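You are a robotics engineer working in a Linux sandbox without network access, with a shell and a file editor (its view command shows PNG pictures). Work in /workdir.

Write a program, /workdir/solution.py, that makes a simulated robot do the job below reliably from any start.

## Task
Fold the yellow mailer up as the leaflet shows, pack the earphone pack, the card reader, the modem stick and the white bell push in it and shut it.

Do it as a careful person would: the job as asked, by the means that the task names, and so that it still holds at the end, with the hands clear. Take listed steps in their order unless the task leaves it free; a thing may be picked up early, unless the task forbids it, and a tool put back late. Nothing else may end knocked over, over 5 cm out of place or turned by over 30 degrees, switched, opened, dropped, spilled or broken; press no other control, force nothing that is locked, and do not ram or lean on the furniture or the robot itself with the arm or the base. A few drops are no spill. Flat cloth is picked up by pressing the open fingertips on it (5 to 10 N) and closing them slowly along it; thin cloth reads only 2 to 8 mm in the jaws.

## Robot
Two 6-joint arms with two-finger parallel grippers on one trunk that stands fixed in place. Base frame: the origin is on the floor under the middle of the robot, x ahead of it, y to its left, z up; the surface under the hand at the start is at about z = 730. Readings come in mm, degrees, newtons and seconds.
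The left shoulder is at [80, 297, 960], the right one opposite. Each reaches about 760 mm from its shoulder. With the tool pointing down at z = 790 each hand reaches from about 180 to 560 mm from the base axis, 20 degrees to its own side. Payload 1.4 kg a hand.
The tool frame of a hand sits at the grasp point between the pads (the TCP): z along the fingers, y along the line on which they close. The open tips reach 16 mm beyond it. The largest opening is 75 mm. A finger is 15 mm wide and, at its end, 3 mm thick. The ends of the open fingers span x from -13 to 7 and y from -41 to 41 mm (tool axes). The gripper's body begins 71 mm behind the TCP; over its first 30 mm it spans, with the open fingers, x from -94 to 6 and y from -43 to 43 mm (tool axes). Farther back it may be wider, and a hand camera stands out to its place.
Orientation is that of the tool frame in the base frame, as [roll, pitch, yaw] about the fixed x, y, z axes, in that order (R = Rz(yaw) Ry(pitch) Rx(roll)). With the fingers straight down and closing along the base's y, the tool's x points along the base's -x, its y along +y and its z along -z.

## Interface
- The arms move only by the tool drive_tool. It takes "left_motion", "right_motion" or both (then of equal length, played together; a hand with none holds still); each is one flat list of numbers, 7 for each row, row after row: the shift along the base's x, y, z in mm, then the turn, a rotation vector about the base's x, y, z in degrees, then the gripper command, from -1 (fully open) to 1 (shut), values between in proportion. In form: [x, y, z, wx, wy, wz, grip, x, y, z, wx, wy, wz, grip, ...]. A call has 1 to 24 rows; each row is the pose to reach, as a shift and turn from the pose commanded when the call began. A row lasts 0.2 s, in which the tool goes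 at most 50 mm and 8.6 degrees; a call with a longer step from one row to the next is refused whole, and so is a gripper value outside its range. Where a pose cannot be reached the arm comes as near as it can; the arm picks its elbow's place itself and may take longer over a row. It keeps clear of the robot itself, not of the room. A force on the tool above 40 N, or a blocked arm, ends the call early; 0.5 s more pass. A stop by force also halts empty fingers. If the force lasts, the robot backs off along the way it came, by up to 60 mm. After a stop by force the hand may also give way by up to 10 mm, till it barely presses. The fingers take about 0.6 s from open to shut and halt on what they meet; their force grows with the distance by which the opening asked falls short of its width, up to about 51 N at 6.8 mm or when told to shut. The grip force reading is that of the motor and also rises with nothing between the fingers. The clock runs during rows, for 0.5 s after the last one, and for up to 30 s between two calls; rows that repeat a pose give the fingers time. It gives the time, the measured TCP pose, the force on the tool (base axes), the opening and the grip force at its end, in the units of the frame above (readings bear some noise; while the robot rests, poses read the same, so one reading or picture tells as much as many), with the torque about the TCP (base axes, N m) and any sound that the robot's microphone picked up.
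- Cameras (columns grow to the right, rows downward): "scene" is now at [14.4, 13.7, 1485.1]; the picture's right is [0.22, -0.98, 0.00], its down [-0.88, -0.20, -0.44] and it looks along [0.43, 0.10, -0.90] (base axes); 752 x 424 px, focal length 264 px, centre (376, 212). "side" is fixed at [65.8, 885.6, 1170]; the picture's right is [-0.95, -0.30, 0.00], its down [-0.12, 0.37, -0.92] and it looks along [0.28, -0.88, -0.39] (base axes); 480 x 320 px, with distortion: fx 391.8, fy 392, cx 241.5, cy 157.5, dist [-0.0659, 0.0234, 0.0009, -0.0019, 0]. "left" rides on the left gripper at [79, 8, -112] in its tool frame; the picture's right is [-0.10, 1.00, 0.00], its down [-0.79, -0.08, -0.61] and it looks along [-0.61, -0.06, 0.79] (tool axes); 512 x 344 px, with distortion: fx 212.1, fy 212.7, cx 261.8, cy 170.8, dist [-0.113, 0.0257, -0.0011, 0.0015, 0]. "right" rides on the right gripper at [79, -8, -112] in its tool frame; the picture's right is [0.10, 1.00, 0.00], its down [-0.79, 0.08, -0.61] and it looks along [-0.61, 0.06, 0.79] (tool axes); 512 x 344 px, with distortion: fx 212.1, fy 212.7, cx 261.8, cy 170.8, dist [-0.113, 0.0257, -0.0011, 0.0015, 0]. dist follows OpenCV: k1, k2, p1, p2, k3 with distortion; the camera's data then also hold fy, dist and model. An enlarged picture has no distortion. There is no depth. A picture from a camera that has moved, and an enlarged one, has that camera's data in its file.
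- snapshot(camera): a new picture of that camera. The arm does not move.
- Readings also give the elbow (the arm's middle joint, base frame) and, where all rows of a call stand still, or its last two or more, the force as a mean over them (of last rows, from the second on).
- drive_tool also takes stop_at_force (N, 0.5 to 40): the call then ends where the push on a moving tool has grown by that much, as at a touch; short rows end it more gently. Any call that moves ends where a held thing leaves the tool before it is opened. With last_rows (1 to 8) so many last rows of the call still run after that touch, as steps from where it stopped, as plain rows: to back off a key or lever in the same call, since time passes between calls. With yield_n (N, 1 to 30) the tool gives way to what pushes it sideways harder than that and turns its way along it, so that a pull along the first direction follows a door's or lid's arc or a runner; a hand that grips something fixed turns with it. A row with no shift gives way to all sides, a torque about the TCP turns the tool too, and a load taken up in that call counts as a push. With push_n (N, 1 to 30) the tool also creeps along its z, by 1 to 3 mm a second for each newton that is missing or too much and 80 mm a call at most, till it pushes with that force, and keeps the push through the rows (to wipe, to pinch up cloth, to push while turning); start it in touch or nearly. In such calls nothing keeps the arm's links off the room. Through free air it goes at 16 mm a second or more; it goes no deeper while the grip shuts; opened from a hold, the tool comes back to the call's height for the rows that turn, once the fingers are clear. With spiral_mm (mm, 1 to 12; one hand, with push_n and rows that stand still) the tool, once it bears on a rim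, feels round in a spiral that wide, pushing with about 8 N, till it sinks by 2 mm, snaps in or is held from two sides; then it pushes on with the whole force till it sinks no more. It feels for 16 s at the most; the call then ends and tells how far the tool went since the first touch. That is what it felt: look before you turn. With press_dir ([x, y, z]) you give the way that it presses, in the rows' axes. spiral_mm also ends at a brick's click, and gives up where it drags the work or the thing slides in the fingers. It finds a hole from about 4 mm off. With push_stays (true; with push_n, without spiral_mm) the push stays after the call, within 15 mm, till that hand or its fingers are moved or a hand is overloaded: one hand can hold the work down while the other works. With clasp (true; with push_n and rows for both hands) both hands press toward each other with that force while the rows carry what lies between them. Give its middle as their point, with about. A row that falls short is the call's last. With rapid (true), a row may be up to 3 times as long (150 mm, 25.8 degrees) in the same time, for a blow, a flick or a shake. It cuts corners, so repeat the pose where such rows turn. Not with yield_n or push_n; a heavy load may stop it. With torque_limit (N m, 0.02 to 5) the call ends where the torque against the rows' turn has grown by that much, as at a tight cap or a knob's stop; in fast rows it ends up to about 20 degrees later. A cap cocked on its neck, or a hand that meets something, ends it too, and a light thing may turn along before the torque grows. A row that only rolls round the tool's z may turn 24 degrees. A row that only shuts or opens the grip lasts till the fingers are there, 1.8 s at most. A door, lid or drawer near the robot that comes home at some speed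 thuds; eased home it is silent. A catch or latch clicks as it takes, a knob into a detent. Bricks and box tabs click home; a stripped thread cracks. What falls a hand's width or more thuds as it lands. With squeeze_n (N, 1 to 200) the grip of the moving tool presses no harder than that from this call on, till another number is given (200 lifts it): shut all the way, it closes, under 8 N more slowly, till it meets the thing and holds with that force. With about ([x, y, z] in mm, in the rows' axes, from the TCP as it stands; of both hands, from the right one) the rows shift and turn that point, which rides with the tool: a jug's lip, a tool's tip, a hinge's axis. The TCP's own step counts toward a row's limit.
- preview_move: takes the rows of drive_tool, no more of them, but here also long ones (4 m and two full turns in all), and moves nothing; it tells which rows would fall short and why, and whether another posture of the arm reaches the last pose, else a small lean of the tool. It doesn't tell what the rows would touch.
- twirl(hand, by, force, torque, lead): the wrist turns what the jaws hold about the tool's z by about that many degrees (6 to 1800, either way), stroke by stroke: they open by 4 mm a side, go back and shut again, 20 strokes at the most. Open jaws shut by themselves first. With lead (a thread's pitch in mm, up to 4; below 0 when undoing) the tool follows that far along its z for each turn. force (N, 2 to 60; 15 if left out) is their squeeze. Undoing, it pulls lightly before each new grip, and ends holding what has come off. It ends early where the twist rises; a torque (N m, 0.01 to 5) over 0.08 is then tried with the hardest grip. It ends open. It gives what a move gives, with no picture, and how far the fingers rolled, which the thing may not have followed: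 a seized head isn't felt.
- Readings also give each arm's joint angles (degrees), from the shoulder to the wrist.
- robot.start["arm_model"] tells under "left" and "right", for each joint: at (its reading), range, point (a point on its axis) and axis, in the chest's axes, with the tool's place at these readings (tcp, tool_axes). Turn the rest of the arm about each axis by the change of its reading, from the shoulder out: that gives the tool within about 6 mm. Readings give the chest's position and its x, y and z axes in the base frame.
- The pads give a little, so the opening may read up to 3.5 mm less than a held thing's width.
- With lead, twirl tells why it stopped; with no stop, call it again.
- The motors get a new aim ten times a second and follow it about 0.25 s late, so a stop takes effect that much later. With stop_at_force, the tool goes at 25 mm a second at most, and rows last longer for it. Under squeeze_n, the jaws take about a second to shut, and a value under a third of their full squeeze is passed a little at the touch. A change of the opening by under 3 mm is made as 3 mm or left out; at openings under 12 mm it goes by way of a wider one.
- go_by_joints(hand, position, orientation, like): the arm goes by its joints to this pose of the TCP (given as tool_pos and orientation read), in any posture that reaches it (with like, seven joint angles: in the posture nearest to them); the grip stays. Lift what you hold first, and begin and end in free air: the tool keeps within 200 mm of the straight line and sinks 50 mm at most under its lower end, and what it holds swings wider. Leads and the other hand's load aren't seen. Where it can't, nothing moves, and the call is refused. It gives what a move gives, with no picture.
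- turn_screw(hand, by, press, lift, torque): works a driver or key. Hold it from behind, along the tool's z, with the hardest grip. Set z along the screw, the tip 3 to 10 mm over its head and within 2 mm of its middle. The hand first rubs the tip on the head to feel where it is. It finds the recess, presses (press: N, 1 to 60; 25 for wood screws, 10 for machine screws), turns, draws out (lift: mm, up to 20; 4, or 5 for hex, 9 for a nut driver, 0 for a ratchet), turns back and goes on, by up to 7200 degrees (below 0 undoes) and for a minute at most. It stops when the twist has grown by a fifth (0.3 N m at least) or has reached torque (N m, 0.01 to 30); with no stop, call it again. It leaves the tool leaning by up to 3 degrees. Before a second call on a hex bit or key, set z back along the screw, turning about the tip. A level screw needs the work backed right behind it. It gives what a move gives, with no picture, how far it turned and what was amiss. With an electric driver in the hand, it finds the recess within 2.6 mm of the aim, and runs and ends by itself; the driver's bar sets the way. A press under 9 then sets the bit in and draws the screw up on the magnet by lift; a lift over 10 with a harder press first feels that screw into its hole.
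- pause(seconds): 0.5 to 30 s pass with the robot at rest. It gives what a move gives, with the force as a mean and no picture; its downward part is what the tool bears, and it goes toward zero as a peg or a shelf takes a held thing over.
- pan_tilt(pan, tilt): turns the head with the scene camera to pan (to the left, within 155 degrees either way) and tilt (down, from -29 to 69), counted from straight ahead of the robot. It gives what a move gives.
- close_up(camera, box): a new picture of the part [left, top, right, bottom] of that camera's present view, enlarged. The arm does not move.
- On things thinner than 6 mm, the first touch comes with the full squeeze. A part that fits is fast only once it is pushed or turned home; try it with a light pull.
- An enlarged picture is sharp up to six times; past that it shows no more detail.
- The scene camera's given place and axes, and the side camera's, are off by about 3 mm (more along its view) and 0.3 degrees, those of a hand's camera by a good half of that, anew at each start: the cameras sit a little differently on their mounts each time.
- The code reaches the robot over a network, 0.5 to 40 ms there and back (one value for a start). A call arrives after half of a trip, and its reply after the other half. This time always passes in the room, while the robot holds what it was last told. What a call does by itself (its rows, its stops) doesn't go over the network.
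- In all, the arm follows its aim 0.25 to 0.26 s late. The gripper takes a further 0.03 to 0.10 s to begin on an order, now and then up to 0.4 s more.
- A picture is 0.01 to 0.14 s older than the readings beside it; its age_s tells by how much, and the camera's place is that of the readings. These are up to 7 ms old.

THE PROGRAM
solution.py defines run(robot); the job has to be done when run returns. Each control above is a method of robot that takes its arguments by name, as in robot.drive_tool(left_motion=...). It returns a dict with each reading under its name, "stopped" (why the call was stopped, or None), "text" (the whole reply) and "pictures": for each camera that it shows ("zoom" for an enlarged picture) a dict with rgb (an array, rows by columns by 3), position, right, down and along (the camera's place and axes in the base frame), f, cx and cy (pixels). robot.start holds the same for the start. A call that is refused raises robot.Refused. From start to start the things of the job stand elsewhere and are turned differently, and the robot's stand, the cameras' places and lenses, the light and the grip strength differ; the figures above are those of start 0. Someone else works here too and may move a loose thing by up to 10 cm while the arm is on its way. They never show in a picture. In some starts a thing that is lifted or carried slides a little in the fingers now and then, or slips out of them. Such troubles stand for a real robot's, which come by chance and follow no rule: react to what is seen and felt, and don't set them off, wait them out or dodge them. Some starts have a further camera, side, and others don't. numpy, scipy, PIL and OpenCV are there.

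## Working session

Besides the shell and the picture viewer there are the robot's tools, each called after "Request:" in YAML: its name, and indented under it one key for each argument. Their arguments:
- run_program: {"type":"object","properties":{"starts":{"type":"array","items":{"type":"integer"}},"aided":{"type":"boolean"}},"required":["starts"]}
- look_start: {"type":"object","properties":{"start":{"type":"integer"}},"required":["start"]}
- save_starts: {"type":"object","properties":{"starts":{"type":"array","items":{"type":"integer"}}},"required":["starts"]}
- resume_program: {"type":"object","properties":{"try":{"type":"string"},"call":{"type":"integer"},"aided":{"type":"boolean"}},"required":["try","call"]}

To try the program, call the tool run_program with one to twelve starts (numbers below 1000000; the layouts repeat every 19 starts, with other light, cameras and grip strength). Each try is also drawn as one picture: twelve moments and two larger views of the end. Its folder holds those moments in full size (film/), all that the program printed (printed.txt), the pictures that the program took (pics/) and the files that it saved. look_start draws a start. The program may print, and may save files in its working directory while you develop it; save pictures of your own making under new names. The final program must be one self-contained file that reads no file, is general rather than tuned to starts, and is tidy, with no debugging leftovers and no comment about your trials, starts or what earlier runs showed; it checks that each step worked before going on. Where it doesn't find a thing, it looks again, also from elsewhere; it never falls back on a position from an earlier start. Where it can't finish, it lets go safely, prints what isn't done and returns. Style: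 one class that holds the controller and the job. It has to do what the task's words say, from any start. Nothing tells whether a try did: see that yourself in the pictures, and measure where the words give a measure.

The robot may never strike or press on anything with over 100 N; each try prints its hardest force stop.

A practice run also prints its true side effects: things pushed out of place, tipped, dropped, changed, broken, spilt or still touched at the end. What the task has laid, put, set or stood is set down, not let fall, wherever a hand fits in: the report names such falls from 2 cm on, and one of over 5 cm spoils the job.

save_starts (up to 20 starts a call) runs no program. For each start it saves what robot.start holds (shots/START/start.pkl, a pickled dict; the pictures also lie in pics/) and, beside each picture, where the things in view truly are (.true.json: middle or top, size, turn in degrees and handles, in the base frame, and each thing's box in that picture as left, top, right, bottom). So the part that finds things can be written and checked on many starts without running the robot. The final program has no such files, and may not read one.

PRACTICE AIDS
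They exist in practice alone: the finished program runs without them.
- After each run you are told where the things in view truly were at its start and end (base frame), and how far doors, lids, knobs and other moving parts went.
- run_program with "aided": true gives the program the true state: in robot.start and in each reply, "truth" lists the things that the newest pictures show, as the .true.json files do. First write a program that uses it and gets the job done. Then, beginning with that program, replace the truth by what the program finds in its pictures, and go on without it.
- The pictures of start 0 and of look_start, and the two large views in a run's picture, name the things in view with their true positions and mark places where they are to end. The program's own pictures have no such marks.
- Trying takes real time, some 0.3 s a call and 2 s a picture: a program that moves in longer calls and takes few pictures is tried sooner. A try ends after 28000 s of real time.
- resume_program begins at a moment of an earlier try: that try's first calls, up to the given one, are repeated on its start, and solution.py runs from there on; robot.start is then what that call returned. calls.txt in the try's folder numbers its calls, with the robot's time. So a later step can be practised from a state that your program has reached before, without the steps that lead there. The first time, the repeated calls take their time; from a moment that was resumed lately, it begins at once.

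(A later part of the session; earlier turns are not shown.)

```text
truly, at the end (base frame, mm): yellow mailer middle [412.0, -2.0, 731.0], turned -91.0 degrees; earphone pack middle [405.0, -37.0, 741.0], turned 89.0 degrees; yellow mailer inside top [416.0, -2.0, 733.0], turned -91.0 degrees; card reader middle [408.0, 34.0, 741.0], turned 89.0 degrees; modem stick middle [451.0, 37.0, 741.0], turned -90.0 degrees; white bell push middle [449.0, -50.0, 742.0], turned -101.0 degrees; yellow mailer right wall top middle [411.0, -97.0, 795.0], turned to 89.3 degrees (shut 90.0, open 0.0); yellow mailer left wall top middle [413.0, 93.0, 795.0], turned to 88.3 degrees (shut 90.0, open 0.0); yellow mailer right front ear middle [376.0, -97.0, 762.0], turned to 89.5 degrees (shut 90.0, open 0.0); yellow mailer left front ear middle [378.0, 93.0, 762.0], turned to 89.5 degrees (shut 90.0, open 0.0); yellow mailer right outer wall middle [411.0, -101.0, 763.0], turned to 89.6 degrees (shut 90.0, open 0.0); yellow mailer left outer wall middle [413.0, 96.0, 763.0], turned to 89.6 degrees (shut 90.0, open 0.0); yellow mailer right inner wall middle [411.0, -94.0, 764.0], turned to 90.1 degrees (shut 90.0, open 0.0); yellow mailer left inner wall middle [413.0, 89.0, 764.0], turned to 91.1 degrees (shut 90.0, open 0.0); yellow mailer right lid wing middle [411.0, -86.0, 769.0], turned to 96.9 degrees (shut 90.0, open 0.0); yellow mailer left lid wing middle [413.0, 82.0, 769.0], turned to 97.5 degrees (shut 90.0, open 0.0)
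truly, parts that move: yellow mailer left front ear turns from 90 (shut) to 0 (open) degrees: -0 at the start, -4.2 to 157.2 on the way, 89.5 at the end; yellow mailer left outer wall turns from 90 (shut) to 0 (open) degrees: 0 at the start, -0.2 to 90.5 on the way, 89.6 at the end; yellow mailer left wall top turns from 90 (shut) to 0 (open) degrees: 0 at the start, -0.2 to 89.5 on the way, 88.3 at the end; yellow mailer front wall turns from 90 (shut) to 0 (open) degrees: 0 at the start, 0 to 136.7 on the way, 89.2 at the end; yellow mailer left inner wall turns from 90 (shut) to 0 (open) degrees: 0 at the start, 0 to 111.4 on the way, 91.1 at the end; yellow mailer left back ear turns from 90 (shut) to 0 (open) degrees: 0 at the start, -0.5 to 150.5 on the way, 89.6 at the end; yellow mailer back wall turns from 90 (shut) to 0 (open) degrees: -0 at the start, -0 to 91.2 on the way, 91.2 at the end; yellow mailer right front ear turns from 90 (shut) to 0 (open) degrees: -0 at the start, -4.2 to 160.4 on the way, 89.5 at the end

start 93: the program ran to its end; ended at 796 s after 534 calls; force stops 0; side effects: none; picture: runs/086_start93/film.png
truly, at the start (base frame, mm): yellow mailer middle [308.0, -35.0, 731.0], turned -90.0 degrees; earphone pack middle [434.0, -368.0, 738.0], turned 27.0 degrees; yellow mailer inside top [312.0, -35.0, 733.0], turned -90.0 degrees; card reader middle [516.0, -239.0, 738.0], turned 56.0 degrees; modem stick middle [305.0, 356.0, 738.0], turned -66.0 degrees; white bell push middle [408.0, 220.0, 739.0], turned 103.0 degrees; yellow mailer right back ear middle [399.0, -158.0, 731.0], turned to 0.0 degrees (shut 90.0, open 0.0); yellow mailer right outer wall middle [307.0, -165.0, 731.0], turned to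 0.0 degrees (shut 90.0, open 0.0); yellow mailer right wall top middle [307.0, -200.0, 731.0], turned to 0.0 degrees (shut 90.0, open 0.0); yellow mailer right inner wall middle [307.0, -235.0, 731.0], turned to 0.0 degrees (shut 90.0, open 0.0); yellow mailer left outer wall middle [309.0, 95.0, 731.0], turned to 0.0 degrees (shut 90.0, open 0.0); yellow mailer back wall middle [401.0, -36.0, 731.0], turned to -0.0 degrees (shut 90.0, open 0.0); yellow mailer left wall top middle [309.0, 129.0, 731.0], turned to 0.0 degrees (shut 90.0, open 0.0); yellow mailer right lid wing middle [493.0, -147.0, 731.0], turned to 0.0 degrees (shut 90.0, open 0.0); yellow mailer right front ear middle [216.0, -157.0, 731.0], turned to -0.0 degrees (shut 90.0, open 0.0); yellow mailer left inner wall middle [309.0, 164.0, 731.0], turned to 0.0 degrees (shut 90.0, open 0.0)
truly, at the end (base frame, mm): yellow mailer middle [412.0, 6.0, 731.0], turned -90.0 degrees; earphone pack middle [404.0, -36.0, 741.0], turned 88.0 degrees; yellow mailer inside top [416.0, 6.0, 733.0], turned -90.0 degrees; card reader middle [404.0, 42.0, 741.0], turned 90.0 degrees; modem stick middle [452.0, 44.0, 741.0], turned -89.0 degrees; white bell push middle [452.0, -38.0, 742.0], turned 92.0 degrees; yellow mailer left wall top middle [412.0, 102.0, 795.0], turned to 89.1 degrees (shut 90.0, open 0.0); yellow mailer left front ear middle [377.0, 102.0, 762.0], turned to 89.5 degrees (shut 90.0, open 0.0); yellow mailer right wall top middle [412.0, -89.0, 795.0], turned to 89.5 degrees (shut 90.0, open 0.0); yellow mailer right front ear middle [377.0, -89.0, 762.0], turned to 89.5 degrees (shut 90.0, open 0.0); yellow mailer left outer wall middle [412.0, 105.0, 763.0], turned to 89.6 degrees (shut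 90.0, open 0.0); yellow mailer right outer wall middle [412.0, -92.0, 763.0], turned to 89.6 degrees (shut 90.0, open 0.0); yellow mailer left inner wall middle [412.0, 98.0, 764.0], turned to 90.2 degrees (shut 90.0, open 0.0); yellow mailer left lid wing middle [412.0, 90.0, 769.0], turned to 97.7 degrees (shut 90.0, open 0.0); yellow mailer right inner wall middle [412.0, -85.0, 764.0], turned to 89.9 degrees (shut 90.0, open 0.0); yellow mailer right lid wing middle [412.0, -79.0, 769.0], turned to 94.8 degrees (shut 90.0, open 0.0)
truly, parts that move: yellow mailer right back ear turns from 90 (shut) to 0 (open) degrees: 0 at the start, -0.9 to 159.6 on the way, 89.5 at the end; yellow mailer right outer wall turns from 90 (shut) to 0 (open) degrees: 0 at the start, 0 to 90.6 on the way, 89.6 at the end; yellow mailer right wall top turns from 90 (shut) to 0 (open) degrees: 0 at the start, -0.2 to 89.7 on the way, 89.5 at the end; yellow mailer right inner wall turns from 90 (shut) to 0 (open) degrees: 0 at the start, 0 to 103.1 on the way, 89.9 at the end; yellow mailer left outer wall turns from 90 (shut) to 0 (open) degrees: 0 at the start, 0 to 90.6 on the way, 89.6 at the end; yellow mailer back wall turns from 90 (shut) to 0 (open) degrees: -0 at the start, -0 to 91.2 on the way, 91.1 at the end; yellow mailer left wall top turns from 90 (shut) to 0 (open) degrees: 0 at the start, -0.2 to 90.3 on the way, 89.1 at the end; yellow mailer right lid wing turns from 90 (shut) to 0 (open) degrees: 0 at the start, 0 to 160.8 on the way, 94.8 at the end

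start 208: the program ran to its end; ended at 798 s after 555 calls; force stops 0; side effects: none; picture: runs/086_start208/film.png
truly, at the start (base frame, mm): yellow mailer middle [261.0, -26.0, 731.0], turned -103.0 degrees; earphone pack middle [531.0, -455.0, 738.0], turned -124.0 degrees; yellow mailer inside top [265.0, -26.0, 733.0], turned -103.0 degrees; card reader middle [540.0, -300.0, 738.0], turned 71.0 degrees; modem stick middle [444.0, 311.0, 738.0], turned 130.0 degrees; white bell push middle [278.0, 375.0, 739.0], turned -13.0 degrees; yellow mailer left inner wall middle [305.0, 169.0, 731.0], turned to 0.0 degrees (shut 90.0, open 0.0); yellow mailer left wall top middle [298.0, 135.0, 731.0], turned to 0.0 degrees (shut 90.0, open 0.0); yellow mailer left outer wall middle [290.0, 101.0, 731.0], turned to 0.0 degrees (shut 90.0, open 0.0); yellow mailer left back ear middle [378.0, 73.0, 731.0], turned to 0.0 degrees (shut 90.0, open 0.0); yellow mailer left front ear middle [199.0, 114.0, 731.0], turned to -0.0 degrees (shut 90.0, open 0.0); yellow mailer left lid wing middle [466.0, 40.0, 731.0], turned to 0.0 degrees (shut 90.0, open 0.0); yellow mailer back wall middle [352.0, -46.0, 731.0], turned to -0.0 degrees (shut 90.0, open 0.0); yellow mailer lid middle [441.0, -67.0, 731.0], turned to -0.0 degrees (shut 90.0, open 0.0); yellow mailer front wall middle [170.0, -5.0, 731.0], turned to 0.0 degrees (shut 90.0, open 0.0); yellow mailer tuck flap middle [526.0, -87.0, 731.0], turned to -0.0 degrees (shut 90.0, open 0.0)
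truly, at the end (base frame, mm): yellow mailer middle [417.0, 4.0, 731.0], turned -89.0 degrees; earphone pack middle [412.0, -33.0, 741.0], turned -90.0 degrees; yellow mailer inside top [421.0, 4.0, 733.0], turned -89.0 degrees; card reader middle [409.0, 39.0, 741.0], turned 89.0 degrees; modem stick middle [452.0, 52.0, 741.0], turned 96.0 degrees; white bell push middle [457.0, -43.0, 742.0], turned -97.0 degrees; yellow mailer left wall top middle [416.0, 99.0, 795.0], turned to 88.2 degrees (shut 90.0, open 0.0); yellow mailer left front ear middle [382.0, 99.0, 762.0], turned to 89.5 degrees (shut 90.0, open 0.0); yellow mailer right wall top middle [419.0, -91.0, 795.0], turned to 89.6 degrees (shut 90.0, open 0.0); yellow mailer right front ear middle [384.0, -92.0, 762.0], turned to 89.5 degrees (shut 90.0, open 0.0); yellow mailer left outer wall middle [416.0, 103.0, 763.0], turned to 89.6 degrees (shut 90.0, open 0.0); yellow mailer right outer wall middle [419.0, -95.0, 763.0], turned to 89.6 degrees (shut 90.0, open 0.0); yellow mailer left inner wall middle [416.0, 95.0, 764.0], turned to 91.1 degrees (shut 90.0, open 0.0); yellow mailer left lid wing middle [416.0, 88.0, 769.0], turned to 97.8 degrees (shut 90.0, open 0.0); yellow mailer right inner wall middle [419.0, -87.0, 764.0], turned to 89.8 degrees (shut 90.0, open 0.0); yellow mailer right lid wing middle [419.0, -81.0, 769.0], turned to 94.5 degrees (shut 90.0, open 0.0)
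truly, parts that move: yellow mailer left inner wall turns from 90 (shut) to 0 (open) degrees: 0 at the start, 0 to 110.8 on the way, 91.1 at the end; yellow mailer left wall top turns from 90 (shut) to 0 (open) degrees: 0 at the start, -0.2 to 89.5 on the way, 88.2 at the end; yellow mailer left outer wall turns from 90 (shut) to 0 (open) degrees: 0 at the start, -0.3 to 90.6 on the way, 89.6 at the end; yellow mailer left back ear turns from 90 (shut) to 0 (open) degrees: 0 at the start, -0.5 to 151.4 on the way, 89.6 at the end; yellow mailer left front ear turns from 90 (shut) to 0 (open) degrees: -0 at the start, -5.2 to 157.1 on the way, 89.5 at the end; yellow mailer left lid wing turns from 90 (shut) to 0 (open) degrees: 0 at the start, -12.5 to 165.7 on the way, 97.8 at the end; yellow mailer back wall turns from 90 (shut) to 0 (open) degrees: -0 at the start, -0 to 91.2 on the way, 91.2 at the end; yellow mailer lid turns from 90 (shut) to 0 (open) degrees: -0 at the start, -4.3 to 91 on the way, 91 at the end

start 212: the program ran to its end; ended at 794 s after 543 calls; force stops 0; side effects: none; picture: runs/086_start212/film.png
truly, at the start (base frame, mm): yellow mailer middle [341.0, 69.0, 731.0], turned -76.0 degrees; earphone pack middle [355.0, -269.0, 738.0], turned 170.0 degrees; yellow mailer inside top [345.0, 70.0, 733.0], turned -76.0 degrees; card reader middle [558.0, -220.0, 738.0], turned 94.0 degrees; modem stick middle [464.0, 338.0, 738.0], turned 138.0 degrees; white bell push middle [566.0, 408.0, 739.0], turned -34.0 degrees; yellow mailer right front ear middle [282.0, -72.0, 731.0], turned to -0.0 degrees (shut 90.0, open 0.0); yellow mailer right wall top middle [381.0, -91.0, 731.0], turned to 0.0 degrees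 (shut 90.0, open 0.0); yellow mailer right outer wall middle [373.0, -57.0, 731.0], turned to 0.0 degrees (shut 90.0, open 0.0); yellow mailer right inner wall middle [390.0, -124.0, 731.0], turned to 0.0 degrees (shut 90.0, open 0.0); yellow mailer right back ear middle [460.0, -27.0, 731.0], turned to 0.0 degrees (shut 90.0, open 0.0); yellow mailer front wall middle [251.0, 46.0, 731.0], turned to 0.0 degrees (shut 90.0, open 0.0); yellow mailer back wall middle [431.0, 92.0, 731.0], turned to -0.0 degrees (shut 90.0, open 0.0); yellow mailer right lid wing middle [548.0, 7.0, 731.0], turned to 0.0 degrees (shut 90.0, open 0.0); yellow mailer left front ear middle [222.0, 165.0, 731.0], turned to -0.0 degrees (shut 90.0, open 0.0); yellow mailer left inner wall middle [292.0, 262.0, 731.0], turned to 0.0 degrees (shut 90.0, open 0.0)
truly, at the end (base frame, mm): yellow mailer middle [406.0, 1.0, 731.0], turned -90.0 degrees; earphone pack middle [400.0, -33.0, 741.0], turned -90.0 degrees; yellow mailer inside top [410.0, 1.0, 733.0], turned -90.0 degrees; card reader middle [402.0, 35.0, 741.0], turned 88.0 degrees; modem stick middle [444.0, 47.0, 741.0], turned 91.0 degrees; white bell push middle [446.0, -44.0, 742.0], turned -90.0 degrees; yellow mailer left wall top middle [406.0, 96.0, 795.0], turned to 88.7 degrees (shut 90.0, open 0.0); yellow mailer right wall top middle [406.0, -94.0, 795.0], turned to 90.1 degrees (shut 90.0, open 0.0); yellow mailer left front ear middle [372.0, 96.0, 762.0], turned to 89.5 degrees (shut 90.0, open 0.0); yellow mailer right front ear middle [371.0, -94.0, 762.0], turned to 89.5 degrees (shut 90.0, open 0.0); yellow mailer left outer wall middle [406.0, 99.0, 763.0], turned to 89.6 degrees (shut 90.0, open 0.0); yellow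 mailer right outer wall middle [406.0, -98.0, 763.0], turned to 89.6 degrees (shut 90.0, open 0.0); yellow mailer left inner wall middle [406.0, 92.0, 764.0], turned to 90.7 degrees (shut 90.0, open 0.0); yellow mailer right inner wall middle [406.0, -91.0, 763.0], turned to 89.2 degrees (shut 90.0, open 0.0); yellow mailer left lid wing middle [406.0, 85.0, 769.0], turned to 96.6 degrees (shut 90.0, open 0.0); yellow mailer right lid wing middle [406.0, -83.0, 769.0], turned to 97.3 degrees (shut 90.0, open 0.0)
truly, parts that move: yellow mailer right front ear turns from 90 (shut) to 0 (open) degrees: -0 at the start, -4.6 to 160.4 on the way, 89.5 at the end; yellow mailer right wall top turns from 90 (shut) to 0 (open) degrees: 0 at the start, -0.2 to 90.2 on the way, 90.1 at the end; yellow mailer right outer wall turns from 90 (shut) to 0 (open) degrees: 0 at the start, 0 to 90.5 on the way, 89.6 at the end; yellow mailer right inner wall turns from 90 (shut) to 0 (open) degrees: 0 at the start, 0 to 100.4 on the way, 89.2 at the end; yellow mailer right back ear turns from 90 (shut) to 0 (open) degrees: 0 at the start, -2.1 to 158.4 on the way, 89.5 at the end; yellow mailer front wall turns from 90 (shut) to 0 (open) degrees: 0 at the start, 0 to 137 on the way, 89.2 at the end; yellow mailer back wall turns from 90 (shut) to 0 (open) degrees: -0 at the start, -0 to 91.2 on the way, 91.1 at the end; yellow mailer right lid wing turns from 90 (shut) to 0 (open) degrees: 0 at the start, 0 to 165.2 on the way, 97.3 at the end

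start 68: the program ran to its end; ended at 859 s after 593 calls; force stops 0; side effects: none; picture: runs/086_start68/film.png
truly, at the start (base frame, mm): yellow mailer middle [320.0, 154.0, 731.0], turned -102.0 degrees; earphone pack middle [459.0, -227.0, 738.0], turned 88.0 degrees; yellow mailer inside top [324.0, 153.0, 733.0], turned -102.0 degrees; card reader middle [497.0, -76.0, 738.0], turned -167.0 degrees; modem stick middle [529.0, 350.0, 738.0], turned 179.0 degrees; white bell push middle [459.0, 457.0, 739.0], turned -100.0 degrees; yellow mailer left outer wall middle [347.0, 281.0, 731.0], turned to 0.0 degrees (shut 90.0, open 0.0); yellow mailer left wall top middle [355.0, 315.0, 731.0], turned to 0.0 degrees (shut 90.0, open 0.0); yellow mailer left inner wall middle [362.0, 348.0, 731.0], turned to 0.0 degrees (shut 90.0, open 0.0); yellow mailer left back ear middle [436.0, 254.0, 731.0], turned to 0.0 degrees (shut 90.0, open 0.0); yellow mailer left front ear middle [256.0, 292.0, 731.0], turned to -0.0 degrees (shut 90.0, open 0.0); yellow mailer back wall middle [411.0, 134.0, 731.0], turned to -0.0 degrees (shut 90.0, open 0.0); yellow mailer left lid wing middle [525.0, 223.0, 731.0], turned to 0.0 degrees (shut 90.0, open 0.0); yellow mailer right inner wall middle [279.0, -41.0, 731.0], turned to 0.0 degrees (shut 90.0, open 0.0); yellow mailer right wall top middle [286.0, -8.0, 731.0], turned to 0.0 degrees (shut 90.0, open 0.0); yellow mailer front wall middle [230.0, 173.0, 731.0], turned to 0.0 degrees (shut 90.0, open 0.0)
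truly, at the end (base frame, mm): yellow mailer middle [414.0, -2.0, 731.0], turned -92.0 degrees; earphone pack middle [406.0, -41.0, 741.0], turned 88.0 degrees; yellow mailer inside top [418.0, -2.0, 733.0], turned -92.0 degrees; card reader middle [408.0, 28.0, 741.0], turned -91.0 degrees; modem stick middle [454.0, 46.0, 741.0], turned 91.0 degrees; white bell push middle [454.0, -49.0, 742.0], turned 88.0 degrees; yellow mailer right wall top middle [412.0, -97.0, 795.0], turned to 90.2 degrees (shut 90.0, open 0.0); yellow mailer right front ear middle [377.0, -96.0, 762.0], turned to 89.5 degrees (shut 90.0, open 0.0); yellow mailer left wall top middle [417.0, 94.0, 795.0], turned to 88.8 degrees (shut 90.0, open 0.0); yellow mailer left front ear middle [383.0, 95.0, 762.0], turned to 89.5 degrees (shut 90.0, open 0.0); yellow mailer right outer wall middle [411.0, -100.0, 763.0], turned to 89.6 degrees (shut 90.0, open 0.0); yellow mailer left outer wall middle [417.0, 97.0, 763.0], turned to 89.6 degrees (shut 90.0, open 0.0); yellow mailer right inner wall middle [412.0, -93.0, 763.0], turned to 89.2 degrees (shut 90.0, open 0.0); yellow mailer right lid wing middle [412.0, -86.0, 769.0], turned to 95.9 degrees (shut 90.0, open 0.0); yellow mailer left inner wall middle [417.0, 90.0, 764.0], turned to 90.5 degrees (shut 90.0, open 0.0); yellow mailer right back ear middle [445.0, -98.0, 761.0], turned to 89.6 degrees (shut 90.0, open 0.0)
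truly, parts that move: yellow mailer left outer wall turns from 90 (shut) to 0 (open) degrees: 0 at the start, -0.1 to 90.6 on the way, 89.6 at the end; yellow mailer left wall top turns from 90 (shut) to 0 (open) degrees: 0 at the start, -0.3 to 90.4 on the way, 88.8 at the end; yellow mailer left inner wall turns from 90 (shut) to 0 (open) degrees: 0 at the start, 0 to 111 on the way, 90.5 at the end; yellow mailer left back ear turns from 90 (shut) to 0 (open) degrees: 0 at the start, -0.9 to 151.9 on the way, 89.6 at the end; yellow mailer left front ear turns from 90 (shut) to 0 (open) degrees: -0 at the start, -3.5 to 158.9 on the way, 89.5 at the end; yellow mailer back wall turns from 90 (shut) to 0 (open) degrees: -0 at the start, -0 to 91.2 on the way, 91.2 at the end; yellow mailer left lid wing turns from 90 (shut) to 0 (open) degrees: 0 at the start, -0.4 to 166 on the way, 97.9 at the end; yellow mailer right inner wall turns from 90 (shut) to 0 (open) degrees: 0 at the start, 0 to 103.7 on the way, 89.2 at the end

start 76: the program ran to its end; ended at 756 s after 518 calls; force stops 0; side effects: none; picture: runs/086_start76/film.png
truly, at the start (base frame, mm): yellow mailer middle [350.0, 101.0, 731.0], turned -114.0 degrees; earphone pack middle [523.0, -226.0, 738.0], turned -79.0 degrees; yellow mailer inside top [354.0, 100.0, 733.0], turned -114.0 degrees; card reader middle [410.0, -378.0, 738.0], turned -115.0 degrees; modem stick middle [354.0, 401.0, 738.0], turned -94.0 degrees; white bell push middle [247.0, 320.0, 739.0], turned 32.0 degrees; yellow mailer front wall middle [266.0, 139.0, 731.0], turned to 0.0 degrees (shut 90.0, open 0.0); yellow mailer left front ear middle [317.0, 251.0, 731.0], turned to -0.0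 degrees (shut 90.0, open 0.0); yellow mailer left outer wall middle [403.0, 220.0, 731.0], turned to 0.0 degrees (shut 90.0, open 0.0); yellow mailer left wall top middle [418.0, 252.0, 731.0], turned to 0.0 degrees (shut 90.0, open 0.0); yellow mailer right front ear middle [217.0, 27.0, 731.0], turned to -0.0 degrees (shut 90.0, open 0.0); yellow mailer left inner wall middle [432.0, 283.0, 731.0], turned to 0.0 degrees (shut 90.0, open 0.0); yellow mailer back wall middle [435.0, 63.0, 731.0], turned to -0.0 degrees (shut 90.0, open 0.0); yellow mailer right outer wall middle [297.0, -17.0, 731.0], turned to 0.0 degrees (shut 90.0, open 0.0); yellow mailer left back ear middle [484.0, 176.0, 731.0], turned to 0.0 degrees (shut 90.0, open 0.0); yellow mailer right wall top middle [283.0, -49.0, 731.0], turned to 0.0 degrees (shut 90.0, open 0.0)
truly, at the end (base frame, mm): yellow mailer middle [409.0, 1.0, 731.0], turned -90.0 degrees; earphone pack middle [402.0, -35.0, 741.0], turned -90.0 degrees; yellow mailer inside top [413.0, 1.0, 733.0], turned -90.0 degrees; card reader middle [404.0, 37.0, 741.0], turned -90.0 degrees; modem stick middle [446.0, 47.0, 741.0], turned 96.0 degrees; white bell push middle [451.0, -49.0, 742.0], turned -95.0 degrees; yellow mailer left wall top middle [409.0, 96.0, 795.0], turned to 88.3 degrees (shut 90.0, open 0.0); yellow mailer left front ear middle [374.0, 96.0, 762.0], turned to 89.5 degrees (shut 90.0, open 0.0); yellow mailer right wall top middle [409.0, -94.0, 795.0], turned to 89.0 degrees (shut 90.0, open 0.0); yellow mailer right front ear middle [375.0, -94.0, 762.0], turned to 89.5 degrees (shut 90.0, open 0.0); yellow mailer left outer wall middle [408.0, 99.0, 763.0], turned to 89.6 degrees (shut 90.0, open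 0.0); yellow mailer right outer wall middle [409.0, -98.0, 763.0], turned to 89.6 degrees (shut 90.0, open 0.0); yellow mailer left inner wall middle [409.0, 92.0, 764.0], turned to 91.0 degrees (shut 90.0, open 0.0); yellow mailer left lid wing middle [408.0, 86.0, 771.0], turned to 95.2 degrees (shut 90.0, open 0.0); yellow mailer right inner wall middle [409.0, -90.0, 764.0], turned to 90.4 degrees (shut 90.0, open 0.0); yellow mailer right lid wing middle [409.0, -84.0, 771.0], turned to 94.5 degrees (shut 90.0, open 0.0)
truly, parts that move: yellow mailer front wall turns from 90 (shut) to 0 (open) degrees: 0 at the start, 0 to 137.4 on the way, 89.1 at the end; yellow mailer left front ear turns from 90 (shut) to 0 (open) degrees: -0 at the start, -5.5 to 161.5 on the way, 89.5 at the end; yellow mailer left outer wall turns from 90 (shut) to 0 (open) degrees: 0 at the start, -0.3 to 91.2 on the way, 89.6 at the end; yellow mailer left wall top turns from 90 (shut) to 0 (open) degrees: 0 at the start, -0.2 to 89.4 on the way, 88.3 at the end; yellow mailer right front ear turns from 90 (shut) to 0 (open) degrees: -0 at the start, -5.5 to 163 on the way, 89.5 at the end; yellow mailer left inner wall turns from 90 (shut) to 0 (open) degrees: 0 at the start, 0 to 111.5 on the way, 91 at the end; yellow mailer back wall turns from 90 (shut) to 0 (open) degrees: -0 at the start, -0 to 91.2 on the way, 91.2 at the end; yellow mailer right outer wall turns from 90 (shut) to 0 (open) degrees: 0 at the start, 0 to 90.5 on the way, 89.6 at the end

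start 200: the program ran to its end; ended at 766 s after 525 calls; force stops 0; side effects: none; picture: runs/086_start200/film.png
truly, at the start (base frame, mm): yellow mailer middle [386.0, -26.0, 731.0], turned -85.0 degrees; earphone pack middle [257.0, -233.0, 738.0], turned 135.0 degrees; yellow mailer inside top [390.0, -26.0, 733.0], turned -85.0 degrees; card reader middle [569.0, -214.0, 738.0], turned -40.0 degrees; modem stick middle [561.0, 332.0, 738.0], turned 136.0 degrees; white bell push middle [293.0, 274.0, 739.0], turned 153.0 degrees; yellow mailer left inner wall middle [369.0, 172.0, 731.0], turned to 0.0 degrees (shut 90.0, open 0.0); yellow mailer left wall top middle [372.0, 138.0, 731.0], turned to 0.0 degrees (shut 90.0, open 0.0); yellow mailer left outer wall middle [375.0, 103.0, 731.0], turned to 0.0 degrees (shut 90.0, open 0.0); yellow mailer right front ear middle [306.0, -156.0, 731.0], turned to -0.0 degrees (shut 90.0, open 0.0); yellow mailer left back ear middle [467.0, 104.0, 731.0], turned to 0.0 degrees (shut 90.0, open 0.0); yellow mailer right outer wall middle [398.0, -156.0, 731.0], turned to 0.0 degrees (shut 90.0, open 0.0); yellow mailer left front ear middle [284.0, 88.0, 731.0], turned to -0.0 degrees (shut 90.0, open 0.0); yellow mailer front wall middle [294.0, -34.0, 731.0], turned to 0.0 degrees (shut 90.0, open 0.0); yellow mailer right wall top middle [401.0, -190.0, 731.0], turned to 0.0 degrees (shut 90.0, open 0.0); yellow mailer right inner wall middle [404.0, -225.0, 731.0], turned to 0.0 degrees (shut 90.0, open 0.0)
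truly, at the end (base frame, mm): yellow mailer middle [414.0, 7.0, 731.0], turned -89.0 degrees; earphone pack middle [409.0, -27.0, 741.0], turned -90.0 degrees; yellow mailer inside top [418.0, 7.0, 733.0], turned -89.0 degrees; card reader middle [408.0, 42.0, 741.0], turned 90.0 degrees; modem stick middle [452.0, 55.0, 741.0], turned 101.0 degrees; white bell push middle [455.0, -38.0, 742.0], turned 87.0 degrees; yellow mailer left wall top middle [412.0, 102.0, 795.0], turned to 88.6 degrees (shut 90.0, open 0.0); yellow mailer left front ear middle [378.0, 101.0, 762.0], turned to 89.5 degrees (shut 90.0, open 0.0); yellow mailer left outer wall middle [412.0, 105.0, 763.0], turned to 89.6 degrees (shut 90.0, open 0.0); yellow mailer right wall top middle [416.0, -88.0, 795.0], turned to 89.6 degrees (shut 90.0, open 0.0); yellow mailer left inner wall middle [412.0, 98.0, 764.0], turned to 90.8 degrees (shut 90.0, open 0.0); yellow mailer right front ear middle [382.0, -89.0, 762.0], turned to 89.5 degrees (shut 90.0, open 0.0); yellow mailer left lid wing middle [413.0, 92.0, 769.0], turned to 94.7 degrees (shut 90.0, open 0.0); yellow mailer right outer wall middle [416.0, -92.0, 763.0], turned to 89.6 degrees (shut 90.0, open 0.0); yellow mailer left back ear middle [446.0, 102.0, 761.0], turned to 89.6 degrees (shut 90.0, open 0.0); yellow mailer right inner wall middle [416.0, -85.0, 764.0], turned to 89.7 degrees (shut 90.0, open 0.0)
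truly, parts that move: yellow mailer left inner wall turns from 90 (shut) to 0 (open) degrees: 0 at the start, 0 to 110.2 on the way, 90.8 at the end; yellow mailer left wall top turns from 90 (shut) to 0 (open) degrees: 0 at the start, -0.2 to 90 on the way, 88.6 at the end; yellow mailer left outer wall turns from 90 (shut) to 0 (open) degrees: 0 at the start, -0.2 to 90.5 on the way, 89.6 at the end; yellow mailer right front ear turns from 90 (shut) to 0 (open) degrees: -0 at the start, -6.4 to 161.3 on the way, 89.5 at the end; yellow mailer left back ear turns from 90 (shut) to 0 (open) degrees: 0 at the start, -0.3 to 150.5 on the way, 89.6 at the end; yellow mailer right outer wall turns from 90 (shut) to 0 (open) degrees: 0 at the start, 0 to 90.5 on the way, 89.6 at the end; yellow mailer left front ear turns from 90 (shut) to 0 (open) degrees: -0 at the start, -6.4 to 157.2 on the way, 89.5 at the end; yellow mailer front wall turns from 90 (shut) to 0 (open) degrees: 0 at the start, 0 to 137.9 on the way, 89.3 at the end
```

```bash
cd /workdir && ls && cat runs/086_start62/out.txt | tail -80
```

```text
cal1.py
cal2.py
clr.py
cmdat.py
col.py
d1.py
d2.py
d3.py
dev
ed.py
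ends.py
f.sh
final.sh
kin_check.py
l.sh
leaf.py
lf.py
lf2.py
lib.py
lk.py
mk.sh
mkset.py
mont.py
o.sh
old
ortho.py
pics
plate.py
pp.py
pv.py
q.py
rd.py
room.py
runs
s3.py
s4.py
s5.py
s6.py
s7.py
set.pkl
shots
sm.py
solution.py
src
start0
stiff.py
summ.py
t1.py
t2.py
ti.py
tl.py
tp.py
trk.py
ts.py
tv.py
tz.py
util.py
v
zv.py
216 == started t=290 M[383, -4, 732],0,t0 lbea=1
219 hold r [ -4.7 196.    2.7] F [ 1  2 21] o75 M[383, -4, 732],0,t0 ba=25 fr=54
228 creased 141 r133 [-0.6  1.6] l [-41.6 105.2  86. ] F [2 2 3] o54 M[383, -4, 732],0,t0 lwi=7 li=9 rbea=-1
234 look [-3 -1  0]  M[383, -4, 732],0,t0 lwi=2 
237 hold r [13.3 62.3  2.7] F [-1  2 23] o0 M[383, -4, 731],0,t0 ba=76 fr=54 lbea=-1 li=1 rbea=-1
247 creased 139 r47 [0.4 6. ] l [-26.7  47.   33.7] F [-9  1  8] o35 M[383, -4, 731],0,t0 ba=76 fr=138 lbea=-1 lfea=-6 rbea=-1 rfea=-6
253 look [-3 -1  0]  M[383, -4, 731],0,t0 lfea=-1 lwi=2 rfea=-1 
253 == s2 t=354 M[383, -4, 731],0,t0 lfea=-1 lwi=2 rfea=-1
256 hold r [ -4.1 195.9   3. ] F [ 0  2 22] o75 M[384, -3, 732],1,t0 ba=76 fr=81 li=1 rbea=-1 rfea=-1
267 creased 159 r39 [-0.   0.9] l [-51.   59.4  30.4] F [1 1 0] o0 M[384, -3, 732],1,t0 fr=75 lbea=-1 lfea=158 rbea=-1 rfea=-1
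281 creased 162 r41 [0.  1.2] l [56.9 57.1 45.2] F [-4  5  1] o0 M[384, -3, 732],1,t0 ba=61 lbea=151 lfea=94 lwi=2 li=1 rfea=-1
287 look [-4 -2  0]  M[384, -3, 732],1,t0 lfea=94 rbea=-1 rfea=-1 
290 hold l [ -4.  197.1   4.9] F [ 0  1 22] o75 M[384, -3, 732],1,t0 ba=61 fr=72 lbea=89 lfea=94 lwi=1 li=1
301 creased 159 r43 [0.3 1.5] r [-54.   55.8  31.9] F [-2  4  3] o0 M[384, -3, 732],1,t0 fr=73 lbea=89 lfea=93 rbea=-1 rfea=162
316 creased 162 r41 [-0.   2.1] r [70.  57.2 44.6] F [-3  4  1] o0 M[384, -3, 732],1,t0 ba=59 lfea=93 li=1 rbea=162 rfea=96
322 look [-4 -2  0]  M[384, -3, 732],1,t0 lfea=93 rbea=96 rfea=96 
322 == s3 t=465 M[384, -3, 732],1,t0 lfea=93 rbea=96 rfea=96
326 lifted r [-47.   44.7  87.4] F [-6  1  1] o2 M[386, -2, 758],1,t25 ba=60 fr=74 lbea=89 lfea=93 rbea=96 rfea=96
330 down r [-62.8  47.   34. ] F [ 0  3 15] o2 M[386, -6, 732],0,t0 fr=89 lbea=89 lfea=93 lin=6 lou=13 lto=7 rbea=96 rfea=96
331 miss 3 l [ 14.6 124.3 108.8] F [1 3 3] o60 M[386, -7, 732],0,t0 fr=89 lbea=89 lfea=93 lin=7 lou=73 lto=7 lwi=1 rbea=96 rfea=96
332 miss 3 l [15.2 61.6 92.2] F [-2  3 -3] o62 M[386, -7, 731],0,t0 fr=89 lbea=97 lfea=93 lin=14 lou=90 lto=45 lwi=1 rbea=96 rfea=96
332 b54 l [15.2 61.6 92.2] F [-2  3 -3] o62 M[386, -7, 731],0,t0 fr=89 lbea=97 lfea=93 lin=14 lou=90 lto=45 lwi=1 rbea=96 rfea=96
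337 back r [ 54.3 107.4 132. ] F [5 2 1] o55 M[373, -12, 734],-5,t1 ba=85 lbea=91 lfea=93 lin=10 lou=90 lto=46 lwi=1 li=1 rbea=96 rwi=2
339 b170 l [13.1 97.7 15.3] F [-1 -3  6] o20 M[374, -9, 731],-5,t0 ba=86 fr=83 lbea=89 lfea=89 lin=92 lou=89 lto=78 li=1 rbea=96 rwi=2
341 clamped l [14.1 93.6 15.6] F [ 1 -2  3] o9 M[378, -8, 732],-2,t0 ba=87 fr=83 lbea=90 lfea=90 lin=110 lou=90 lto=70 lwi=1 li=1 rbea=95
346 squeezed l [15.6 95.7 16.2] F [-3  1 -3] o9 M[382, -6, 732],-1,t0 ba=87 fr=91 lbea=90 lfea=90 lin=110 lou=90 lto=71 rbea=95 rfea=95
349 == first t=518 M[385, -5, 732],0,t0 ba=87 fr=91 lbea=90 lfea=90 lin=110 lou=90 lto=70 lwi=1 rfea=95 rwi=2
350 lifted l [14.3 99.8 35.4] F [ 1 -1 -2] o9 M[381, -2, 756],0,t3 ba=86 fr=91 lbea=90 lfea=90 lin=110 lou=90 lto=70 lwi=1 rfea=95 rwi=2
354 down l [16.4 99.6 14.3] F [ 0  1 12] o8 M[385, -1, 732],0,t0 ba=86 fr=91 lbea=90 lfea=90 lin=110 lou=90 lto=70 rin=6 rou=12 rto=6
355 miss 4 r [ 16.7 125.  107.5] F [1 3 0] o60 M[386, 0, 732],1,t1 lbea=90 lfea=90 lin=110 lou=90 lto=70 rbea=95 rfea=95 rin=6 rou=72 rto=7
356 miss 4 r [15.5 62.2 92.4] F [ 0  3 -3] o61 M[386, 0, 732],1,t0 lbea=90 lfea=90 lin=110 lou=90 lto=70 rbea=95 rfea=96 rin=12 rou=91 rto=49
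356 b54 r [15.5 62.2 92.4] F [ 0  3 -3] o61 M[386, 0, 732],1,t0 lbea=90 lfea=90 lin=110 lou=90 lto=70 rbea=95 rfea=96 rin=12 rou=91 rto=49
358 STOP stopped in row 1 (right hand): the held thing left the tool; the commanded pose is no []
359 HEARD click, click
359 b180 r [13.8 87.9 12.4] F [-2  1  3] o10 M[387, 3, 732],1,t0 lbea=90 lfea=90 lin=110 lou=90 lto=70 rbea=90 rfea=90 rin=99 rou=90 rto=80
360 squeezed r [12.5 93.1 10.8] F [-3  1  8] o8 M[387, 3, 732],1,t0 lbea=90 lfea=90 lin=110 lou=90 lto=70 rbea=90 rfea=90 rin=99 rou=90 rto=81
360 == second t=542 M[387, 3, 732],1,t0 lbea=90 lfea=90 lin=110 lou=90 lto=70 rbea=90 rfea=90 rin=99 rou=90 rto=81
364 shut 8.7 l [19.1 99.6 11. ] F [-1  1 21] o9 M[387, 2, 731],1,t0 lbea=90 lfea=90 lin=110 lou=90 lto=70 rbea=90 rfea=90 rin=99 rou=90 rto=82
366 shut 9.0 l [19.3 99.8 10.3] F [-1  2 23] o9 M[387, 2, 731],1,t0 lbea=90 lfea=90 lin=106 lou=90 lto=74 rbea=90 rfea=90 rin=99 rou=90 rto=82
367 HEARD click, click
368 seat 0 l [21.1 98.1 10.8] F [-3  2  4] o9 M[388, 2, 731],1,t0 lbea=90 lfea=90 lin=91 lou=90 lto=89 rbea=90 rfea=90 rin=99 rou=90 rto=82
372 home l [19.3 99.8  9.9] F [-4  4  2] o17 M[388, 2, 731],1,t0 lbea=90 lfea=90 lin=90 lou=90 lto=90 rbea=90 rfea=90 rin=99 rou=90 rto=82
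376 home r [20.4 94.8 12. ] F [-2  3  5] o17 M[389, 1, 731],1,t0 lbea=90 lfea=90 lin=90 lou=90 lto=89 rbea=90 rfea=90 rin=89 rou=90 rto=90
384 look [-3  0  0]  M[389, 1, 731],1,t0 lbea=90 lfea=90 lin=90 lou=90 lto=89 lwi=1 rin=89 rou=90 rto=90 rwi=1 !!lfea=95/90
384 == s4 t=579 M[389, 1, 731],1,t0 lbea=90 lfea=90 lin=90 lou=90 lto=89 lwi=1 rin=89 rou=90 rto=90 rwi=1
391 carried l [-58.4  19.4  35.7] F [ 0 -2  4] o2 M[414, -6, 733],0,t1 ba=89 fr=90 lbea=90 lfea=90 lin=90 lou=90 lto=89 li=1 rin=89 rou=90
396 look [-3  0  0]  M[414, -6, 731],0,t0 lfea=90 lin=90 lou=90 lto=89 lwi=1 rbea=90 rin=89 rou=90 rto=90 rwi=1 !!lfea=95/90 rbea=96/90
402 seen m 0.74(338,360,87)e(-5,-4,-3) 0.68(340,358,87)e(-3,-6,-3) [-93   0  12] 58.0
406 gripped l [-75.4 363.2   2.6] F [-1  1  1] o28 M[414, -6, 731],0,t0 fr=90 lbea=90 lfea=90 lin=90 lou=90 lto=89 lwi=1 rbea=90 rou=90 rwi=1
410 put l [25.4 43.   6.8] F [-3  2  4] o28 M[414, -2, 731],0,t0 ba=90 fr=90 lbea=90 lfea=90 lin=90 lou=90 lto=89 lwi=1 rbea=90
415 look [-3 -1  0]  M[414, -2, 731],0,t0 lfea=90 lin=90 lou=90 lto=89 lwi=1 rbea=90 rin=89 rou=90 rto=90 rwi=1 !!lfea=95/90 rbea=96/90
416 packed m 0.74(452,40,93)e(-1,-4,0) [25. 57.  3. 83.]
423 seen w 0.81(476,354,90)e(-44,63,-1) 0.73(514,290,90)e(-6,-1,-1) [-90   0  27] 60.0
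428 seen w 0.73(514,290,90)e(-12,10,-1) 0.81(522,278,90)e(-4,-2,-1) [-90   0  27] 60.0
432 gripped l [108.9 280.6   4.6] F [-3  1  1] o30 M[414, -2, 731],0,t0 ba=90 fr=90 lbea=90 lfea=90 lin=90 lou=90 lto=89 lwi=1 rwi=1
438 put l [ 23.4 -43.3   7.7] F [-6  5  2] o30 M[414, -2, 731],0,t0 ba=90 fr=90 lbea=90 lin=90 lou=90 rbea=90 rin=89 rou=90 rwi=1
443 look [-3 -1  0]  M[414, -2, 731],0,t0 lfea=90 lin=90 lou=90 lto=89 lwi=1 rbea=90 rin=89 rou=90 rto=90 rwi=1 !!lfea=95/90 rbea=96/90
444 packed w 0.82(448,-46,93)e(-4,-1,1) [ 20.  54. -79.  -7.]
467 seen c 0.66(182,-454,24)e(-3,-3,-3) 0.64(180,-452,27)e(-5,-1,0) [-4  0  0] 74.0
468 STOP None ["row 1 (row 1: the arm would meet the robot's body; short by 12.0 mm and 1.0 degrees)"]
468 packing the card reader: right hand out of reach, approached as far as the arm can in row 1 (row 1: the arm would meet the robot's body; short by 12.0 mm and 1.0 degrees)
476 look [-3 -1  0]  M[414, -2, 731],0,t0 lfea=90 lin=90 lou=90 lto=89 lwi=1 rbea=90 rin=89 rou=90 rto=90 rwi=1 !!lfea=95/90 rbea=96/90
499 seen c 0.66(182,-454,24)e(-3,-3,-3) 0.65(180,-452,27)e(-5,-1,0) [-4  0  0] 74.0
500 STOP None ["row 1 (row 1: the arm would meet the robot's body; short by 12.0 mm and 1.0 degrees)"]
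500 packing the card reader: right hand out of reach, approached as far as the arm can in row 1 (row 1: the arm would meet the robot's body; short by 12.0 mm and 1.0 degrees)
508 look [-3 -1  0]  M[414, -2, 731],0,t0 lfea=90 lin=90 lou=90 lto=89 lwi=1 rbea=90 rin=89 rou=90 rto=90 rwi=1 !!lfea=95/90 rbea=96/90
531 seen c 0.66(182,-454,24)e(-3,-3,-3) 0.65(180,-452,27)e(-5,-1,0) [-4  0  0] 74.0
532 STOP None ["row 1 (row 1: the arm would meet the robot's body; short by 12.0 mm and 1.0 degrees)"]
532 packing the card reader: right hand out of reach, approached as far as the arm can in row 1 (row 1: the arm would meet the robot's body; short by 12.0 mm and 1.0 degrees)
540 look [-3 -1  0]  M[414, -2, 731],0,t0 lfea=90 lin=90 lou=90 lto=89 lwi=1 rbea=90 rin=89 rou=90 rto=90 rwi=1 !!lfea=95/90 rbea=96/90
563 seen c 0.67(182,-454,24)e(-3,-3,-3) 0.65(180,-452,27)e(-5,-1,0) [-4  0  0] 74.0
564 STOP None ["row 1 (row 1: the arm would meet the robot's body; short by 18.0 mm and 1.0 degrees)"]
564 packing the card reader: right hand out of reach, approached as far as the arm can in row 1 (row 1: the arm would meet the robot's body; short by 18.0 mm and 1.0 degrees)
572 look [-3 -1  0]  M[414, -2, 731],0,t0 lfea=90 lin=90 lou=90 lto=89 lwi=1 rbea=90 rin=89 rou=90 rto=90 rwi=1 !!lfea=95/90 rbea=96/90
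595 seen c 0.67(182,-454,24)e(-3,-3,-3) 0.65(180,-452,27)e(-5,-1,0) [-4  0  0] 74.0
596 STOP None ["row 1 (row 1: the arm would meet the robot's body; short by 12.0 mm and 1.0 degrees)"]
596 packing the card reader: right hand out of reach, approached as far as the arm can in row 1 (row 1: the arm would meet the robot's body; short by 12.0 mm and 1.0 degrees)
604 look [-3 -2  0]  M[414, -2, 731],0,t0 lfea=90 lin=90 lou=90 lto=89 lwi=1 rbea=90 rin=89 rou=90 rto=90 rwi=1 !!lfea=95/90 rbea=96/90
622 UNFINISHED packing the card reader did not work
622 end t=792 real=1364
```

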